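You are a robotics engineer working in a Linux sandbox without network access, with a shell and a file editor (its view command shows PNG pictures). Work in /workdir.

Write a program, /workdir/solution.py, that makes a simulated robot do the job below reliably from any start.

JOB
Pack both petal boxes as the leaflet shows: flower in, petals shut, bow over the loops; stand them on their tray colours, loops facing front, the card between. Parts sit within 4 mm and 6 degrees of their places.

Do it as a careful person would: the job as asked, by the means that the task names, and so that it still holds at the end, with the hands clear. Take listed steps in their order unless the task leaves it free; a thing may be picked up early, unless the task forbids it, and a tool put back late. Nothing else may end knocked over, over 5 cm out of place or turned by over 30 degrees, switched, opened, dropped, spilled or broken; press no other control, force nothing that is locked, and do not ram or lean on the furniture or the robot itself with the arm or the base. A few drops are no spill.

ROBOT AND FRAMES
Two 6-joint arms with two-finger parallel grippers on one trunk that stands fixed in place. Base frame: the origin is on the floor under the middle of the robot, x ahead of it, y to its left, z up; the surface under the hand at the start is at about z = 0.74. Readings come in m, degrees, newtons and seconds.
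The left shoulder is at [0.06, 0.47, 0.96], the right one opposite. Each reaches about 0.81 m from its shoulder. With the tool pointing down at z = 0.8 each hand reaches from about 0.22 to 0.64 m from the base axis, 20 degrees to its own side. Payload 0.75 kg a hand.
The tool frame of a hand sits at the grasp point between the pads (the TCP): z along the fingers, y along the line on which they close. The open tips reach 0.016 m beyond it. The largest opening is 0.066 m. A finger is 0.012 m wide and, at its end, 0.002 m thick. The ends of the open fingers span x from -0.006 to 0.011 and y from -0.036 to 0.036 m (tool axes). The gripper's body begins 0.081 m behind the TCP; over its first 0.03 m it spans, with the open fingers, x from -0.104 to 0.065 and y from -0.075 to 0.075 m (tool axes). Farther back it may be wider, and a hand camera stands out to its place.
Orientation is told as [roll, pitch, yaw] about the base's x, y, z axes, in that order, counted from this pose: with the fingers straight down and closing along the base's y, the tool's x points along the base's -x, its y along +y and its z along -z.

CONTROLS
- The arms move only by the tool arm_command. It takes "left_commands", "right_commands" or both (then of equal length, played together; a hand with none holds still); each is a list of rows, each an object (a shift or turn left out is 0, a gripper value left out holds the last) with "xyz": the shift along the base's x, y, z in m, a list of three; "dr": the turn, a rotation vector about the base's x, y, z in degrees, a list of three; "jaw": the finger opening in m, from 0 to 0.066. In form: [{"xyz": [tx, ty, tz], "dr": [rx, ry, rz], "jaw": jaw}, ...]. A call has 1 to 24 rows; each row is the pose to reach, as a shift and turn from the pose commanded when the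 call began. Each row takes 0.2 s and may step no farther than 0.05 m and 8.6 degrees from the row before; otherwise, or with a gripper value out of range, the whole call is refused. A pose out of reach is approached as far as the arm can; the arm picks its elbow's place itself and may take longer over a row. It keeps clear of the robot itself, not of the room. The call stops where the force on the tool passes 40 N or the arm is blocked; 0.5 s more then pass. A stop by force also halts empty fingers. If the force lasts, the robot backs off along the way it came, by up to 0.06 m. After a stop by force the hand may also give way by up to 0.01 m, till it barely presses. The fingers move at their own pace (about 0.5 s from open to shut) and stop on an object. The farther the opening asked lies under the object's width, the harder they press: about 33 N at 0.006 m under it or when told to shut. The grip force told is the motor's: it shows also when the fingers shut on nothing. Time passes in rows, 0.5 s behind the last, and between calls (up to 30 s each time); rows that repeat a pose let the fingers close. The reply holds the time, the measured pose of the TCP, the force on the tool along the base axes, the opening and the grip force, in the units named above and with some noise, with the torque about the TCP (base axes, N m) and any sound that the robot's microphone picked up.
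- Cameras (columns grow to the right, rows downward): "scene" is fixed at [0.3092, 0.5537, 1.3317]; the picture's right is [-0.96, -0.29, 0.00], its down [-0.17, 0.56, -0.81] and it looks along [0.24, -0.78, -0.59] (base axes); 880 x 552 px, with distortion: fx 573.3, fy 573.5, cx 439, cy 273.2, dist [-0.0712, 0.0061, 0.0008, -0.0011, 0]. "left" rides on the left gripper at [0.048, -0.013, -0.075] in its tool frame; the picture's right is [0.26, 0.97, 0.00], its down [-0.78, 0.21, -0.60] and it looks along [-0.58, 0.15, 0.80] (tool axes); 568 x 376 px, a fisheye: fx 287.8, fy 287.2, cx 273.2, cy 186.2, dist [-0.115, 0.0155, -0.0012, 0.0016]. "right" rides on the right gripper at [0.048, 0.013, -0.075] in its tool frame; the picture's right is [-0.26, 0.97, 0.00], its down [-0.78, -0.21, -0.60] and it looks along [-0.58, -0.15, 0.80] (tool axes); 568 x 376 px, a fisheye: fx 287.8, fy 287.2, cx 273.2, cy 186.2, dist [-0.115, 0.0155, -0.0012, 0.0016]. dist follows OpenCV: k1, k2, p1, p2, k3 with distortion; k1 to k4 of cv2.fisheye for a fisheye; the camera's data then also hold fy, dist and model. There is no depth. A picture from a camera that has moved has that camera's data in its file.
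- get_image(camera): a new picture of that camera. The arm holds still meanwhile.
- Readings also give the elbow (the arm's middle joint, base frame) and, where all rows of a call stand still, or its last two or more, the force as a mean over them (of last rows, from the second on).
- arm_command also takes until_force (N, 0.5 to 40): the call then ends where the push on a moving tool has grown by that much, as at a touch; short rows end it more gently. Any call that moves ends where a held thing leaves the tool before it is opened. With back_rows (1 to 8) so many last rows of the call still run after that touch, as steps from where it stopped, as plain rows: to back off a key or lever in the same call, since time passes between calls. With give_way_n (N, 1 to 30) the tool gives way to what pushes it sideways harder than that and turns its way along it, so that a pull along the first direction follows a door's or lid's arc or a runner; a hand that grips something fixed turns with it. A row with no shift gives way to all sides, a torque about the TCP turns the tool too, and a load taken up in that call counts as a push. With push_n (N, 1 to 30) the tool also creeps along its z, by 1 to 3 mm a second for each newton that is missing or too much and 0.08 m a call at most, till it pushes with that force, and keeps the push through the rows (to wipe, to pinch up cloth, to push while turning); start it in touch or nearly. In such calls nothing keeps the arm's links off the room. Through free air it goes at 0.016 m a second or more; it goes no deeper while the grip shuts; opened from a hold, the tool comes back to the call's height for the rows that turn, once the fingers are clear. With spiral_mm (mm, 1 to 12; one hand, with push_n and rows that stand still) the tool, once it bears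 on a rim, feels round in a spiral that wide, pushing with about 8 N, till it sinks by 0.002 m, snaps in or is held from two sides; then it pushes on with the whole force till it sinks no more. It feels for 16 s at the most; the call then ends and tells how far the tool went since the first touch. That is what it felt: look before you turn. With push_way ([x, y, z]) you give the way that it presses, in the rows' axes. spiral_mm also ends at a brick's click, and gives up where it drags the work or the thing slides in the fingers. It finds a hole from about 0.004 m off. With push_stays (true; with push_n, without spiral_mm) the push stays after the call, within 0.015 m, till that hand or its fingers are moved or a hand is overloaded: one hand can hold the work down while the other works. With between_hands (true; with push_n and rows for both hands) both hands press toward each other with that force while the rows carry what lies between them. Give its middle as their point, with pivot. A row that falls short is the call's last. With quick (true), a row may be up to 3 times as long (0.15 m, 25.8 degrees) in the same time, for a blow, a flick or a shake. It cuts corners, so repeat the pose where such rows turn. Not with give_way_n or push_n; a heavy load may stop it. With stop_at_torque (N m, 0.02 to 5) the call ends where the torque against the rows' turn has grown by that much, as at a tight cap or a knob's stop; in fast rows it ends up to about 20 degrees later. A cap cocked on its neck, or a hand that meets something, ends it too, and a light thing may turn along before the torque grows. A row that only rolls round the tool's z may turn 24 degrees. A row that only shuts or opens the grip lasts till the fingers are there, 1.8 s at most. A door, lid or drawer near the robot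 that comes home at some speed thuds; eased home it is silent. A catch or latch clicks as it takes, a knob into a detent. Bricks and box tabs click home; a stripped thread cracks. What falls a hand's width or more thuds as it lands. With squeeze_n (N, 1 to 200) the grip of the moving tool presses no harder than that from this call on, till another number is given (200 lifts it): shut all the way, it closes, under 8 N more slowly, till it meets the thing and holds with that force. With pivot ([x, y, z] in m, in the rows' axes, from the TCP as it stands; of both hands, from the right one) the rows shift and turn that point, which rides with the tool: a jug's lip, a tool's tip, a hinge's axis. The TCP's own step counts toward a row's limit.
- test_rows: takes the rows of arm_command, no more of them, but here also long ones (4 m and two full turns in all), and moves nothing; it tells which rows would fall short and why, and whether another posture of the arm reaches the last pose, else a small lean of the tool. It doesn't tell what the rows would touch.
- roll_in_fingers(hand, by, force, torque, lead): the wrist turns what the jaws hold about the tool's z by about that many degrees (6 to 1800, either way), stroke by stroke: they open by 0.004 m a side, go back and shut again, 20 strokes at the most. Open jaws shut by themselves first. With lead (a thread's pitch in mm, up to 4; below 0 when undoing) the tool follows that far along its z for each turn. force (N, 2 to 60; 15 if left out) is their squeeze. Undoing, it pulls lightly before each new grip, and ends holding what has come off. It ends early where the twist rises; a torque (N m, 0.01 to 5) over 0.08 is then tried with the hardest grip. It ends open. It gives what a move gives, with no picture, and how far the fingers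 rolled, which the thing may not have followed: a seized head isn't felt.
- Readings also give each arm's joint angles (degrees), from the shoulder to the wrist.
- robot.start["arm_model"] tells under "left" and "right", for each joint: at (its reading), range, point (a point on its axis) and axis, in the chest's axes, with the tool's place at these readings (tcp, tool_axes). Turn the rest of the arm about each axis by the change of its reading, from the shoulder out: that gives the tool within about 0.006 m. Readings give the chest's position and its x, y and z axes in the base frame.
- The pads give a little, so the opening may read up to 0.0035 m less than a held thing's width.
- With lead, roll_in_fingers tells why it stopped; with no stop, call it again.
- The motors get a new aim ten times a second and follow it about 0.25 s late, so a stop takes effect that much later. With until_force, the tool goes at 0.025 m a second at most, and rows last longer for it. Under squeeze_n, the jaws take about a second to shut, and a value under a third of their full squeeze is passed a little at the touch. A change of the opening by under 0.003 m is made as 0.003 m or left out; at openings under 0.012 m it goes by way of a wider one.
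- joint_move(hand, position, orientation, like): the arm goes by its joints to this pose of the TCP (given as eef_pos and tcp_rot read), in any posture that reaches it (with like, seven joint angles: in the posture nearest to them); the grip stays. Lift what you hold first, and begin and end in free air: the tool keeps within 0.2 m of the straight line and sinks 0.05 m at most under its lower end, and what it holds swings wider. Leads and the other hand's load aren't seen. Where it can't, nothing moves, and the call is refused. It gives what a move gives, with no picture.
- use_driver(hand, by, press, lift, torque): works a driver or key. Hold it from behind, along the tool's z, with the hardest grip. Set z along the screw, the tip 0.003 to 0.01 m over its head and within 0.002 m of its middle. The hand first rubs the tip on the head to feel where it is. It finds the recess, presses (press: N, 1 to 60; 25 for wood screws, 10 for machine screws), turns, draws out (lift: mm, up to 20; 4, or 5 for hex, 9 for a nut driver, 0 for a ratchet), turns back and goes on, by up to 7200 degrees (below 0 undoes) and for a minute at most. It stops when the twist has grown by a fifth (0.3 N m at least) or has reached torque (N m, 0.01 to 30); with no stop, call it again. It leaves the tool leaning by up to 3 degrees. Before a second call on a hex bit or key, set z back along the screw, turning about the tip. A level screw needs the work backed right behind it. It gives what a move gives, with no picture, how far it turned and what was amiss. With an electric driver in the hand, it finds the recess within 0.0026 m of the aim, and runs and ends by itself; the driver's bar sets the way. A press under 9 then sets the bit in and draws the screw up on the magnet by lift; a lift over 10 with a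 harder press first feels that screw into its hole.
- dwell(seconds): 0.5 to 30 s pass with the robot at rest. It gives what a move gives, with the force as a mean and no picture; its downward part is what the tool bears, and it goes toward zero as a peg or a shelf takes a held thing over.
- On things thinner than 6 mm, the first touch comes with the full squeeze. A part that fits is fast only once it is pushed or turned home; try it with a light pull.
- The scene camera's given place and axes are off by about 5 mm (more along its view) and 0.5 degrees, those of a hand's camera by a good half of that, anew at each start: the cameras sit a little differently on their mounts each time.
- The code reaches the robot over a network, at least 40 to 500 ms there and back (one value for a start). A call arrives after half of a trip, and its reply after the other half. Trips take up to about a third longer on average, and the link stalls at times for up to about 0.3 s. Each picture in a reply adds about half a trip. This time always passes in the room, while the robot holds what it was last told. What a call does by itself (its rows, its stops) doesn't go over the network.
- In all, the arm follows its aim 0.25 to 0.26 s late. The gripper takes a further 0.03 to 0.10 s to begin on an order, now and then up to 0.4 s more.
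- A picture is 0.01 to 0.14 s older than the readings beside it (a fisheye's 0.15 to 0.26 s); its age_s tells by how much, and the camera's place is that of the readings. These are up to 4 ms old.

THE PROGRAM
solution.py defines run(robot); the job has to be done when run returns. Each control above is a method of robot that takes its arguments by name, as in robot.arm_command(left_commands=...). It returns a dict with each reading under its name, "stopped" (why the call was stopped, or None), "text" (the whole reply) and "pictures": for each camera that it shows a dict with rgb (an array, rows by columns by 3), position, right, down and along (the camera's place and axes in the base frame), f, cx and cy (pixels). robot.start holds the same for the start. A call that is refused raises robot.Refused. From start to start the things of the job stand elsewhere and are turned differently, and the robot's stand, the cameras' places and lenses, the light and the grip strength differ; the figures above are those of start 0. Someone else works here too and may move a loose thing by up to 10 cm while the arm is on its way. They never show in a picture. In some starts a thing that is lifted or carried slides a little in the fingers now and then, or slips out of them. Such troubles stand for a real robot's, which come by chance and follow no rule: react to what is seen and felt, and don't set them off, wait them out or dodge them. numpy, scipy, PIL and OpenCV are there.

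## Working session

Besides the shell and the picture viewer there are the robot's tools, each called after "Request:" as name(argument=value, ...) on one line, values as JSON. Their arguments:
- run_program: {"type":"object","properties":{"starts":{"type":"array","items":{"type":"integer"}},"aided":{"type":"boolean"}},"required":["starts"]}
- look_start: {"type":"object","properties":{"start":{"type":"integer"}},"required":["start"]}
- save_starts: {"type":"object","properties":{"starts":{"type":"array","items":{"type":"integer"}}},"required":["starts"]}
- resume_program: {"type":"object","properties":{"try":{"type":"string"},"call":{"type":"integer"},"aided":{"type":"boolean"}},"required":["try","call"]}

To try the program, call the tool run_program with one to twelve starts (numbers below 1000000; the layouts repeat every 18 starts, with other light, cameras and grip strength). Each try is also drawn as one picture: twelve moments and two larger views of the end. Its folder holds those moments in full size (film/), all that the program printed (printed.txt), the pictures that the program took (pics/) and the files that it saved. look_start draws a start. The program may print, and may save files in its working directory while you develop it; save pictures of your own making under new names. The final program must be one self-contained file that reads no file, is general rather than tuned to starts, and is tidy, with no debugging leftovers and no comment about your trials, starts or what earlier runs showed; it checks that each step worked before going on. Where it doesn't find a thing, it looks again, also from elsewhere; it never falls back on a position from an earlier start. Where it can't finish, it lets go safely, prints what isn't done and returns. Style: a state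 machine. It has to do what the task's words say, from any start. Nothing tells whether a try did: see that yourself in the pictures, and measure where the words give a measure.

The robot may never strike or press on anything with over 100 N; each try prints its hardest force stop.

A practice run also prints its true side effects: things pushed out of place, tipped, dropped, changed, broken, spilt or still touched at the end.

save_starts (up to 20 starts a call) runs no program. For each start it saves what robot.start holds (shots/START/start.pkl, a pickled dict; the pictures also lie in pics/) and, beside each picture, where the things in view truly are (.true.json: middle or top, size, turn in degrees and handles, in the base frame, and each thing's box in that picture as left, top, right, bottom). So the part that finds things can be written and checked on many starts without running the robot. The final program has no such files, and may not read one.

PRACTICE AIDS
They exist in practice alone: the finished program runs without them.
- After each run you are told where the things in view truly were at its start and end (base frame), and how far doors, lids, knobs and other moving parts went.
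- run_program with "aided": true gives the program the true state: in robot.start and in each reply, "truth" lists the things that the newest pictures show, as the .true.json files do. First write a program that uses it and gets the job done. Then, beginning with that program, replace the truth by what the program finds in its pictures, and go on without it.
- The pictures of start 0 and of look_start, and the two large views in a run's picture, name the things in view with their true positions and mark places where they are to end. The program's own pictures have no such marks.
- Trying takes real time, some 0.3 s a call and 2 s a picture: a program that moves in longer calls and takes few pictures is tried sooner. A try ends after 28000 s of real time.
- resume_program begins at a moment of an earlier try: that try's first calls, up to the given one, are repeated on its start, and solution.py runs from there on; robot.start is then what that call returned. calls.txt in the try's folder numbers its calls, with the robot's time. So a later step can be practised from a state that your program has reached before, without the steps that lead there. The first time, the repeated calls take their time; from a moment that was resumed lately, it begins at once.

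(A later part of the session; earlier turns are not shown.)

Request:
run_program(starts=[108,109,110], aided=true)

```text
start 108: the program ran to its end; ended at 370 s after 171 calls; force stops 0; side effects: favour green left is still touched; picture: runs/042_start108/film.png
truly, at the start (base frame, m): wooden favour tray middle [0.557, -0.152, 0.749], turned -61.0 degrees; green favour box middle [0.342, 0.002, 0.74], turned -27.0 degrees; yellow wax rose middle [0.522, 0.126, 0.755], turned 118.0 degrees; ribbon bow middle [0.312, 0.101, 0.746], turned 142.0 degrees; pink favour box middle [0.367, -0.254, 0.74], turned -5.0 degrees; purple wax peony middle [0.341, -0.43, 0.75], turned 173.0 degrees; ribbon bow middle [0.454, -0.452, 0.746], turned 91.0 degrees; greeting card middle [0.631, -0.399, 0.773], turned -58.0 degrees; green box front loop petal middle [0.292, 0.028, 0.757], turned to 72.0 degrees (shut 0.0, open 70.0); green box right petal middle [0.319, -0.043, 0.752], turned to 72.0 degrees (shut 0.0, open 70.0); green box back loop petal middle [0.393, -0.024, 0.757], turned to 72.0 degrees (shut 0.0, open 70.0); green box left petal middle [0.365, 0.047, 0.752], turned to 72.0 degrees (shut 0.0, open 70.0); pink box left petal middle [0.372, -0.204, 0.752], turned to 72.0 degrees (shut 0.0, open 70.0); pink box front loop petal middle [0.311, -0.249, 0.757], turned to 72.0 degrees (shut 0.0, open 70.0); pink box right petal middle [0.363, -0.304, 0.752], turned to 72.0 degrees (shut 0.0, open 70.0); pink box back loop petal middle [0.424, -0.259, 0.757], turned to 72.0 degrees (shut 0.0, open 70.0)
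truly, at the end (base frame, m): wooden favour tray middle [0.335, 0.001, 0.749], turned -89.0 degrees; green favour box middle [0.344, 0.089, 0.816], turned -89.0 degrees; yellow wax rose middle [0.522, 0.126, 0.755], turned 118.0 degrees; ribbon bow middle [0.295, 0.429, 0.746], turned 144.0 degrees; pink favour box middle [0.301, -0.297, 0.74], turned 0.0 degrees; purple wax peony middle [0.341, -0.43, 0.75], turned 173.0 degrees; ribbon bow middle [0.454, -0.452, 0.746], turned 91.0 degrees; greeting card middle [0.631, -0.399, 0.773], turned -58.0 degrees; green box left petal middle [0.387, 0.09, 0.846], turned to 84.0 degrees (shut 0.0, open 70.0); green box back loop petal middle [0.337, 0.032, 0.832], turned to 69.7 degrees (shut 0.0, open 70.0); green box front loop petal middle [0.334, 0.145, 0.831], turned to 69.7 degrees (shut 0.0, open 70.0); green box right petal middle [0.294, 0.087, 0.803], turned to 70.5 degrees (shut 0.0, open 70.0); pink box right petal middle [0.301, -0.347, 0.753], turned to 69.1 degrees (shut 0.0, open 70.0); pink box front loop petal middle [0.244, -0.297, 0.757], turned to 71.7 degrees (shut 0.0, open 70.0); pink box back loop petal middle [0.357, -0.297, 0.758], turned to 71.3 degrees (shut 0.0, open 70.0); pink box left petal middle [0.3, -0.246, 0.752], turned to 72.8 degrees (shut 0.0, open 70.0)
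truly, parts that move: green box front loop petal turns from 0 (shut) to 70 (open) degrees: 72 at the start, 69.7 to 72 on the way, 69.7 at the end; green box right petal turns from 0 (shut) to 70 (open) degrees: 72 at the start, 69.9 to 73.7 on the way, 70.5 at the end; green box back loop petal turns from 0 (shut) to 70 (open) degrees: 72 at the start, 69.7 to 72 on the way, 69.7 at the end; green box left petal turns from 0 (shut) to 70 (open) degrees: 72 at the start, 66.6 to 84 on the way, 84 at the end; pink box left petal turns from 0 (shut) to 70 (open) degrees: 72 at the start, 72 to 72.8 on the way, 72.8 at the end; pink box front loop petal turns from 0 (shut) to 70 (open) degrees: 72 at the start, 71.7 to 72 on the way, 71.7 at the end; pink box right petal turns from 0 (shut) to 70 (open) degrees: 72 at the start, 68.4 to 84 on the way, 69.1 at the end; pink box back loop petal turns from 0 (shut) to 70 (open) degrees: 72 at the start, 71.3 to 72 on the way, 71.3 at the end
CLEAR: the grip on the green box is 0 mm wide
CLEAR: the pink box is not where it was
SET_OUT: the green box does not show in the fingers
SET_OUT: the green box does not show in the fingers
SET_OUT: the green box does not show in the fingers
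SET_OUT: the green box does not show in the fingers

start 109: the program ran to its end; ended at 343 s after 163 calls; force stops 0; side effects: favour green right is still touched; picture: runs/042_start109/film.png
truly, at the start (base frame, m): wooden favour tray middle [0.492, -0.032, 0.749], turned -88.0 degrees; green favour box middle [0.292, 0.112, 0.74], turned 114.0 degrees; yellow wax rose middle [0.465, 0.148, 0.755], turned 100.0 degrees; ribbon bow middle [0.297, 0.232, 0.746], turned -26.0 degrees; pink favour box middle [0.36, -0.079, 0.74], turned -93.0 degrees; purple wax peony middle [0.218, -0.264, 0.75], turned 77.0 degrees; ribbon bow middle [0.267, -0.403, 0.746], turned 141.0 degrees; greeting card middle [0.415, -0.261, 0.773], turned -78.0 degrees; card holder middle [0.415, -0.261, 0.75], turned -78.0 degrees; green box front loop petal middle [0.315, 0.06, 0.757], turned to 72.1 degrees (shut 0.0, open 70.0); green box left petal middle [0.246, 0.091, 0.752], turned to 72.2 degrees (shut 0.0, open 70.0); pink box front loop petal middle [0.363, -0.022, 0.757], turned to 72.1 degrees (shut 0.0, open 70.0); pink box back loop petal middle [0.357, -0.136, 0.757], turned to 72.1 degrees (shut 0.0, open 70.0); green box right petal middle [0.338, 0.133, 0.752], turned to 72.2 degrees (shut 0.0, open 70.0); green box back loop petal middle [0.269, 0.164, 0.757], turned to 72.1 degrees (shut 0.0, open 70.0); pink box right petal middle [0.309, -0.076, 0.752], turned to 72.2 degrees (shut 0.0, open 70.0)
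truly, at the end (base frame, m): wooden favour tray middle [0.334, -0.002, 0.749], turned -90.0 degrees; green favour box middle [0.343, 0.085, 0.815], turned 91.0 degrees; yellow wax rose middle [0.465, 0.148, 0.755], turned 100.0 degrees; ribbon bow middle [0.297, 0.232, 0.746], turned -26.0 degrees; pink favour box middle [0.547, -0.356, 0.74], turned -96.0 degrees; purple wax peony middle [0.218, -0.264, 0.75], turned 77.0 degrees; ribbon bow middle [0.267, -0.403, 0.746], turned 141.0 degrees; greeting card middle [0.415, -0.261, 0.773], turned -78.0 degrees; green box right petal middle [0.386, 0.085, 0.847], turned to 84.0 degrees (shut 0.0, open 70.0); green box front loop petal middle [0.335, 0.029, 0.832], turned to 68.9 degrees (shut 0.0, open 70.0); green box back loop petal middle [0.334, 0.14, 0.832], turned to 68.9 degrees (shut 0.0, open 70.0); green box left petal middle [0.294, 0.084, 0.803], turned to 67.7 degrees (shut 0.0, open 70.0); card holder middle [0.415, -0.261, 0.75], turned -78.0 degrees; pink box right petal middle [0.495, -0.35, 0.748], turned to 82.1 degrees (shut 0.0, open 70.0); pink box back loop petal middle [0.54, -0.414, 0.754], turned to 78.5 degrees (shut 0.0, open 70.0); favour box leaflet middle [0.728, -0.051, 0.873], turned -87.0 degrees
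truly, parts that move: green box front loop petal turns from 0 (shut) to 70 (open) degrees: 72.1 at the start, 68.9 to 72.1 on the way, 68.9 at the end; green box left petal turns from 0 (shut) to 70 (open) degrees: 72.2 at the start, 67 to 72.5 on the way, 67.7 at the end; pink box front loop petal turns from 0 (shut) to 70 (open) degrees: 72.1 at the start, 71.5 to 78.9 on the way, 78.9 at the end; pink box back loop petal turns from 0 (shut) to 70 (open) degrees: 72.1 at the start, 71.6 to 78.5 on the way, 78.5 at the end; green box right petal turns from 0 (shut) to 70 (open) degrees: 72.2 at the start, 63.4 to 84 on the way, 84 at the end; green box back loop petal turns from 0 (shut) to 70 (open) degrees: 72.1 at the start, 68.9 to 72.1 on the way, 68.9 at the end; pink box right petal turns from 0 (shut) to 70 (open) degrees: 72.2 at the start, 69.7 to 84 on the way, 82.1 at the end; pink box left petal turns from 0 (shut) to 70 (open) degrees: 72.2 at the start, 72.2 to 84 on the way, 84 at the end
CLEAR: the pink box has slipped out of the fingers
SET_OUT: the green box does not show in the fingers
SET_OUT: the green box does not show in the fingers
SET_OUT: the green box does not show in the fingers
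SET_OUT: the green box does not show in the fingers
SET_OUT: the green box does not show in the fingers

start 110: the program ran to its end; ended at 373 s after 189 calls; force stops 0; side effects: favour green left is still touched; picture: runs/042_start110/film.png
truly, at the start (base frame, m): wooden favour tray middle [0.494, -0.03, 0.749], turned -90.0 degrees; green favour box middle [0.343, 0.115, 0.74], turned 18.0 degrees; yellow wax rose middle [0.437, 0.32, 0.755], turned 142.0 degrees; ribbon bow middle [0.369, 0.027, 0.746], turned -159.0 degrees; pink favour box middle [0.303, -0.093, 0.74], turned 171.0 degrees; purple wax peony middle [0.377, -0.043, 0.75], turned 18.0 degrees; ribbon bow middle [0.287, -0.26, 0.746], turned -86.0 degrees; greeting card middle [0.477, -0.262, 0.773], turned -110.0 degrees; green box front loop petal middle [0.288, 0.097, 0.757], turned to 72.1 degrees (shut 0.0, open 70.0); green box back loop petal middle [0.397, 0.132, 0.757], turned to 72.1 degrees (shut 0.0, open 70.0); green box left petal middle [0.327, 0.163, 0.752], turned to 72.2 degrees (shut 0.0, open 70.0); green box right petal middle [0.358, 0.067, 0.752], turned to 72.2 degrees (shut 0.0, open 70.0); pink box left petal middle [0.296, -0.143, 0.752], turned to 72.2 degrees (shut 0.0, open 70.0); pink box front loop petal middle [0.36, -0.102, 0.757], turned to 72.1 degrees (shut 0.0, open 70.0); pink box back loop petal middle [0.247, -0.085, 0.757], turned to 72.1 degrees (shut 0.0, open 70.0); pink box right petal middle [0.311, -0.043, 0.752], turned to 72.2 degrees (shut 0.0, open 70.0)
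truly, at the end (base frame, m): wooden favour tray middle [0.332, 0.0, 0.749], turned -90.0 degrees; green favour box middle [0.342, 0.086, 0.822], turned -90.0 degrees; yellow wax rose middle [0.437, 0.32, 0.755], turned 142.0 degrees; ribbon bow middle [0.302, 0.423, 0.746], turned -160.0 degrees; pink favour box middle [0.351, -0.374, 0.74], turned -180.0 degrees; purple wax peony middle [0.375, -0.252, 0.75], turned 17.0 degrees; ribbon bow middle [0.287, -0.26, 0.746], turned -86.0 degrees; greeting card middle [0.477, -0.262, 0.773], turned -110.0 degrees; green box left petal middle [0.385, 0.087, 0.851], turned to 84.0 degrees (shut 0.0, open 70.0); green box back loop petal middle [0.334, 0.03, 0.839], turned to 69.0 degrees (shut 0.0, open 70.0); green box front loop petal middle [0.333, 0.142, 0.837], turned to 69.3 degrees (shut 0.0, open 70.0); green box right petal middle [0.291, 0.086, 0.811], turned to 70.7 degrees (shut 0.0, open 70.0); pink box back loop petal middle [0.294, -0.374, 0.758], turned to 71.7 degrees (shut 0.0, open 70.0); pink box left petal middle [0.351, -0.423, 0.754], turned to 67.4 degrees (shut 0.0, open 70.0); pink box front loop petal middle [0.407, -0.374, 0.757], turned to 71.7 degrees (shut 0.0, open 70.0); pink box right petal middle [0.35, -0.324, 0.752], turned to 73.0 degrees (shut 0.0, open 70.0)
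truly, parts that move: green box front loop petal turns from 0 (shut) to 70 (open) degrees: 72.1 at the start, 69.3 to 72.5 on the way, 69.3 at the end; green box back loop petal turns from 0 (shut) to 70 (open) degrees: 72.1 at the start, 69 to 72.1 on the way, 69 at the end; green box left petal turns from 0 (shut) to 70 (open) degrees: 72.2 at the start, 67.3 to 84 on the way, 84 at the end; green box right petal turns from 0 (shut) to 70 (open) degrees: 72.2 at the start, 70 to 76 on the way, 70.7 at the end; pink box left petal turns from 0 (shut) to 70 (open) degrees: 72.2 at the start, 67.2 to 84 on the way, 67.4 at the end; pink box front loop petal turns from 0 (shut) to 70 (open) degrees: 72.1 at the start, 71.7 to 72.1 on the way, 71.7 at the end; pink box back loop petal turns from 0 (shut) to 70 (open) degrees: 72.1 at the start, 71.7 to 72.1 on the way, 71.7 at the end; pink box right petal turns from 0 (shut) to 70 (open) degrees: 72.2 at the start, 72.2 to 73 on the way, 73 at the end
CLEAR: the grip on the pink box is 0 mm wide
SET_OUT: the green box does not show in the fingers
SET_OUT: the green box does not show in the fingers
SET_OUT: the green box does not show in the fingers
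SET_OUT: the green box does not show in the fingers
SET_OUT: the green box does not show in the fingers
```

```bash
cd /workdir; wc src/*.py dev/*.py | tail -40; ls runs | tail -8
```

```text
    27    103   2330 dev/e16.py
    16     57   1198 dev/e17.py
    19     68   1798 dev/e19.py
    20     61   1208 dev/e2.py
     9     35    683 dev/e20.py
    10     33    718 dev/e21.py
    14     44   1042 dev/e22.py
    20     69   1546 dev/e23.py
     8     25    368 dev/e24.py
    25     88   1600 dev/e25.py
     9     37    522 dev/e26.py
    10     36    632 dev/e27.py
     7     24    382 dev/e28.py
    15     37   1228 dev/e29.py
    28     71   1667 dev/e3.py
     7     30    374 dev/e30.py
    23     89   1258 dev/e31.py
    22     61   1222 dev/e32.py
    32    214   2173 dev/e34.py
    13     47    707 dev/e35.py
    38    164   2569 dev/e36.py
     7     30    380 dev/e37.py
    23    136   1727 dev/e38.py
    17    102   1083 dev/e39.py
    22     62   1014 dev/e4.py
     5     11    147 dev/e40.py
     6     18    389 dev/e41.py
    24     77   1320 dev/e5.py
    27     72   1466 dev/e6.py
    28     89   1630 dev/e7.py
    37    118   2062 dev/e8.py
    20     65   1286 dev/e9.py
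    71    193   4149 dev/fitbox.py
    43    130   2101 dev/geo.py
    18     48    988 dev/kin.py
   117    412   5842 dev/lib.py
    24     82   1320 dev/sheet.py
    80    246   5636 dev/vis.py
   120    510   7586 dev/x.py
  3069  15840 164535 total
037_start9
038_start9
039_start9
040_start9
041_start9
042_start108
042_start109
042_start110
```

```bash
cd /workdir; cat src/a_core.py
```

```text
from collections import Counter, namedtuple
from enum import Enum

import cv2
import numpy as np
from scipy.interpolate import CubicSpline, PchipInterpolator
from scipy.spatial import cKDTree

# Lengths are in m and angles in degrees unless a name or a comment says otherwise.
TABLE = 0.74
UP = np.array([0.0, 0.0, 1.0])
SIDE = {"left": -1, "right": 1}
OTHER = {"left": "right", "right": "left"}
OPEN = 0.066


class Trouble(Exception):
    """A step did not come out as it should."""


# ---------------------------------------------------------------- geometry

def turn(vector):
    return cv2.Rodrigues(np.radians(np.asarray(vector, float)))[0]


def turn_of(R):
    sine = np.array([R[2, 1] - R[1, 2], R[0, 2] - R[2, 0], R[1, 0] - R[0, 1]]) / 2
    size, cosine = np.linalg.norm(sine), (np.trace(R) - 1) / 2
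    if size < 1e-7:
        return np.degrees(cv2.Rodrigues(R)[0].ravel())
    return sine / size * np.degrees(np.arctan2(size, cosine))


def Rz(angle):
    c, s = np.cos(np.radians(angle)), np.sin(np.radians(angle))
    return np.array([[c, -s, 0], [s, c, 0], [0, 0, 1]])


def Ry(angle):
    c, s = np.cos(np.radians(angle)), np.sin(np.radians(angle))
    return np.array([[c, 0, s], [0, 1, 0], [-s, 0, c]])


def wrap(angle, period=360):
    return (angle + period / 2) % period - period / 2


def heading(vector):
    return np.degrees(np.arctan2(vector[1], vector[0]))


def squared(M):
    u, _, v = np.linalg.svd(M)
    return u @ v


DOWN = np.diag([-1.0, 1.0, -1.0])


def from_rpy(rpy):
    return Rz(rpy[2]) @ Ry(rpy[1]) @ turn([rpy[0], 0, 0]) @ DOWN


def to_rpy(R):
    M = R @ DOWN
    return np.degrees([np.arctan2(M[2, 1], M[2, 2]), -np.arcsin(np.clip(M[2, 0], -1, 1)),
                       np.arctan2(M[1, 0], M[0, 0])])


def pointing(toward, tilt, roll=0.0):
    """Tool axes with the fingers leaning by tilt toward a heading; at roll 0 the camera is underneath."""
    return Rz(toward) @ Ry(-tilt) @ Rz(roll) @ DOWN


# ---------------------------------------------------------------- the arms

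UPPER_ARM, ELBOW_BEND, FOREARM, HAND = 0.3059, 11.31, 0.3, 0.2
JOINT_LOW = np.array([-170, -100, 22, -170, -102, -172])
JOINT_HIGH = np.array([170, 68, 172, 170, 122, 172])
TIP = np.array([0.0037, 0.0, 0.016])    # middle of the fingers' ends, tool frame


def shoulder(hand):
    return np.array([0.06, -0.47 * SIDE[hand], 0.96])


def links(hand, q):
    """Elbow, wrist and the tool's axes."""
    s = SIDE[hand]
    base = Rz(s * q[0])
    fore = base @ Ry(q[1] + q[2])
    elbow = shoulder(hand) + UPPER_ARM * (base @ Ry(q[1] + ELBOW_BEND))[:, 2]
    return elbow, elbow + FOREARM * fore[:, 2], fore @ Rz(s * q[3]) @ Ry(q[4]) @ Rz(s * q[5])


def forward(hand, q):
    _, wrist, R = links(hand, q)
    return wrist + HAND * R[:, 2], R


def postures(hand, p, R):
    """The joint angles, for both ways of the wrist, that put the tool at this pose."""
    s = SIDE[hand]
    w = p - HAND * R[:, 2] - shoulder(hand)
    d = np.linalg.norm(w)
    if not 0.05 < d < UPPER_ARM + FOREARM:
        return []
    bend = np.degrees(np.arccos((d * d - UPPER_ARM ** 2 - FOREARM ** 2) / (2 * UPPER_ARM * FOREARM)))
    lean = np.degrees(np.arccos(w[2] / d) - np.arccos((d * d + UPPER_ARM ** 2 - FOREARM ** 2) / (2 * UPPER_ARM * d)))
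    M = (Rz(heading(w)) @ Ry(lean + bend)).T @ R
    a, b, c = heading(M[:, 2]), np.degrees(np.arccos(np.clip(M[2, 2], -1, 1))), heading([-M[2, 0], M[2, 1]])
    arm = [s * heading(w), lean - ELBOW_BEND, bend + ELBOW_BEND]
    return [np.array(arm + [s * a, b, s * c]), np.array(arm + [wrap(s * a + 180), -b, wrap(s * c + 180)])]


def nearest_posture(hand, p, R, near):
    found = [near + wrap(q - near) for q in postures(hand, p, R)]
    return min(found, key=lambda q: np.abs(q - near).sum()) if found else None


def within_limits(q):
    return q is not None and bool(np.all(q > JOINT_LOW) and np.all(q < JOINT_HIGH))


def between(start, end, step, angle_step):
    """Poses along a straight line, without the first."""
    spin = turn_of(end[1] @ start[1].T)
    n = max(1, int(np.ceil(max(np.linalg.norm(end[0] - start[0]) / step, np.linalg.norm(spin) / angle_step))))
    return [(start[0] + (end[0] - start[0]) * i / n, turn(spin * i / n) @ start[1]) for i in range(1, n + 1)]


class Arm:
    """One arm, with a model of its joints' sag and friction that learns from every free move."""

    def __init__(self, hand, reading):
        self.hand = hand
        self.offset = np.zeros(6)          # true joint angles less the readings
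        self.learnt = np.zeros((2, 6))     # extra lag of each joint, going down and going up
        self.read(reading)
        self.command = self.read_pose

    def read(self, reading):
        hand = self.hand
        self.read_pose = np.array(reading[hand + "_eef_pos"]), from_rpy(reading[hand + "_tcp_rot"])
        told = np.delete(reading[hand + "_joint angles"], 2)
        q = nearest_posture(hand, *self.read_pose, told)
        self.q = q if q is not None and np.abs(q - told).max() < 0.5 else told
        self.width = reading[hand + "_gripper_width"]
        self.force = np.array(reading[hand + "_wrist_force"])

    @property
    def pose(self):
        return forward(self.hand, self.q + self.offset)

    def lag(self, q, way):
        """How far each joint stays from its command while it moves in this way (-1 to 1)."""
        s = SIDE[self.hand]
        elbow, wrist, R = links(self.hand, q)
        out, fore = Rz(s * q[0])[:, 0], (wrist - elbow) / FOREARM
        at_elbow = out @ (0.39 * fore + 0.09 * R[:, 2])
        at_shoulder = at_elbow + 2 * out @ (elbow - shoulder(self.hand))
        weight = np.cross(R[:, 2], -UP)
        pitch_axis = R @ Rz(-s * q[5])[:, 1]
        sag = np.array([0, 1.48 * at_shoulder, 1.27 * at_elbow, 0.65 * s * fore @ weight, 0.3 * pitch_axis @ weight, 0])
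        friction = np.array([0.16, 0.17 + 0.87 * abs(at_shoulder), 0.48, 0.17, 0.2, 0.18])
        idle = np.array([0, -0.18, 0, 0, 0, 0]) * (1 - way * way)
        return sag + idle - friction * way + self.learnt[0] * (1 - way) / 2 + self.learnt[1] * (1 + way) / 2

    def joint_path(self, poses, q=None):
        """True joint angles along the poses, or None where the arm cannot follow them."""
        q = self.q + self.offset if q is None else q
        path = []
        for p, R in poses:
            nxt = nearest_posture(self.hand, p, R, q)
            if not within_limits(nxt) or np.abs(nxt - q).max() > 35:
                return None
            path.append(nxt)
            q = nxt
        return path

    def commands(self, path):
        """The poses to command so that the joints run along the path, and the way in which each ends."""
        last, way, out = self.q, np.zeros(6), []
        for true in path:
            q = true - self.offset
            if np.abs(q - last).max() > 1e-6:
                way = np.tanh((q - last) / 0.04)
            out.append(forward(self.hand, q - self.lag(q, way)))
            last = q
        return out, way

    def learn(self, goal, way):
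        miss = self.q + self.offset - goal
        if np.abs(miss).max() < 2.5:
            for side, moved in enumerate((way < -0.7, way > 0.7)):
                self.learnt[side] += 0.35 * np.clip(miss, -0.6, 0.6) * moved


class Arms:
    """Moves both arms by true poses."""

    def __init__(self, robot):
        self.robot = robot
        self.arm = {hand: Arm(hand, robot.start) for hand in SIDE}

    def __getitem__(self, hand):
        return self.arm[hand]

    def take(self, reply):
        for arm in self.arm.values():
            arm.read(reply)
        return reply

    def send(self, rows, **options):
        """Command rows of (position, axes, jaw) for each hand; gives the reason for a stop, or None."""
        count = max(len(r) for r in rows.values())
        for first in range(0, count, 24):
            call, ends = {}, {}
            for hand, poses in rows.items():
                piece = (poses + poses[-1:] * count)[first:min(first + 24, count)]
                p0, R0 = self[hand].command
                call[hand + "_commands"] = [
                    {"xyz": (p - p0).tolist(), "dr": turn_of(R @ R0.T).tolist(), **({} if jaw is None else {"jaw": float(jaw)})}
                    for p, R, jaw in piece]
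                ends[hand] = piece[-1][:2]
            reply = self.take(self.robot.arm_command(**call, **options))
            stop = reply["stopped"] or next((key for key in reply if "out of reach" in key), None)
            for hand in rows:
                self[hand].command = self[hand].read_pose if stop else ends[hand]
            if stop:
                return stop
        return None

    def play(self, plans, free=True, **options):
        """Run rows of (true joint angles, jaw) for each hand; gives the reason for a stop, or None."""
        rows, ways = {}, {}
        for hand, plan in plans.items():
            poses, ways[hand] = self[hand].commands([q for q, _ in plan])
            rows[hand], last = [], self[hand].command
            for pose, (_, jaw) in zip(poses, plan):
                rows[hand] += [(*piece, jaw) for piece in between(last, pose, 0.048, 8.3)]
                last = pose
        stop = self.send(rows, **options)
        if free and not stop:
            for hand, plan in plans.items():
                self[hand].learn(plan[-1][0], ways[hand])
        return stop

    def nudge(self, joint, steps):
        """Shift the command of one joint by these steps for each hand, so that the other joints stay as they are."""
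        rows = {}
        for hand, angles in steps.items():
            q = nearest_posture(hand, *self[hand].command, self[hand].q)
            rows[hand] = [(*forward(hand, q + angle * np.eye(6)[joint]), None) for angle in angles]
        return self.send(rows)

    def plan(self, hand, waypoints, step=0.03, angle_step=7.5):
        """Rows along straight lines through waypoints (position, axes) or (position, axes, jaw)."""
        poses, jaws, last = [], [], self[hand].pose
        for point in waypoints:
            line = between(last, point[:2], step, angle_step)
            poses += line
            jaws += [point[2] if len(point) > 2 else None] * len(line)
            last = point[:2]
        path = self[hand].joint_path(poses)
        if path is None:
            raise Trouble(f"the {hand} arm cannot follow a path")
        return list(zip(path, jaws))

    def move(self, hand, *waypoints, step=0.03, **options):
        return self.play({hand: self.plan(hand, waypoints, step)}, **options)

    def settle(self, goals, within=0.0008, tries=3):
        """Correct small misses of the poses {hand: (position, axes)}."""
        for _ in range(tries):
            off = {hand: goal for hand, goal in goals.items() if np.linalg.norm(self[hand].pose[0] - goal[0]) > within}
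            if not off:
                return
            self.play({hand: self.plan(hand, [goal]) * 2 for hand, goal in off.items()})

    def rest(self, *hands):
        """Command arms to where their joints' friction is idle, so that they do not creep."""
        self.play({hand: [(self[hand].q + self[hand].offset, None)] for hand in hands}, free=False)

    def inch(self, goals):
        """Bring hands to {hand: (point, direction)} along that direction alone, each by one joint of its wrist."""
        for _ in range(6):
            plans = {}
            for hand, (point, direction) in goals.items():
                q, now = self[hand].q + self[hand].offset, self[hand].pose[0]
                miss = (point - now) @ direction
                lever, joint = max((((forward(hand, q + joint)[0] - now) @ direction, joint) for joint in np.eye(6)[3:5]),
                                   key=lambda item: abs(item[0]))
                if abs(miss) > 0.00012:
                    plans[hand] = [(q + joint * miss / lever, None)] * 2
            if not plans:
                return
            self.play(plans)
            self.rest(*plans)

    def jaws(self, hands, width, rows=1, **options):
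        self.take(self.robot.arm_command(**{hand + "_commands": [{"jaw": float(width)}] * rows for hand in hands}, **options))

    def jaw(self, hand, width, rows=1, **options):
        self.jaws([hand], width, rows, **options)
        return self[hand].width

    def jump(self, hand, q):
        """Go by the joints to these true angles."""
        arm = self[hand]
        told = q - arm.offset
        p, R = forward(hand, told)
        reply = self.take(self.robot.joint_move(hand=hand, position=p.tolist(), orientation=to_rpy(R).tolist(),
                                                like=np.insert(told, 2, 0.0).tolist()))
        arm.command = arm.read_pose if reply["stopped"] else (p, R)
        return reply["stopped"]
```

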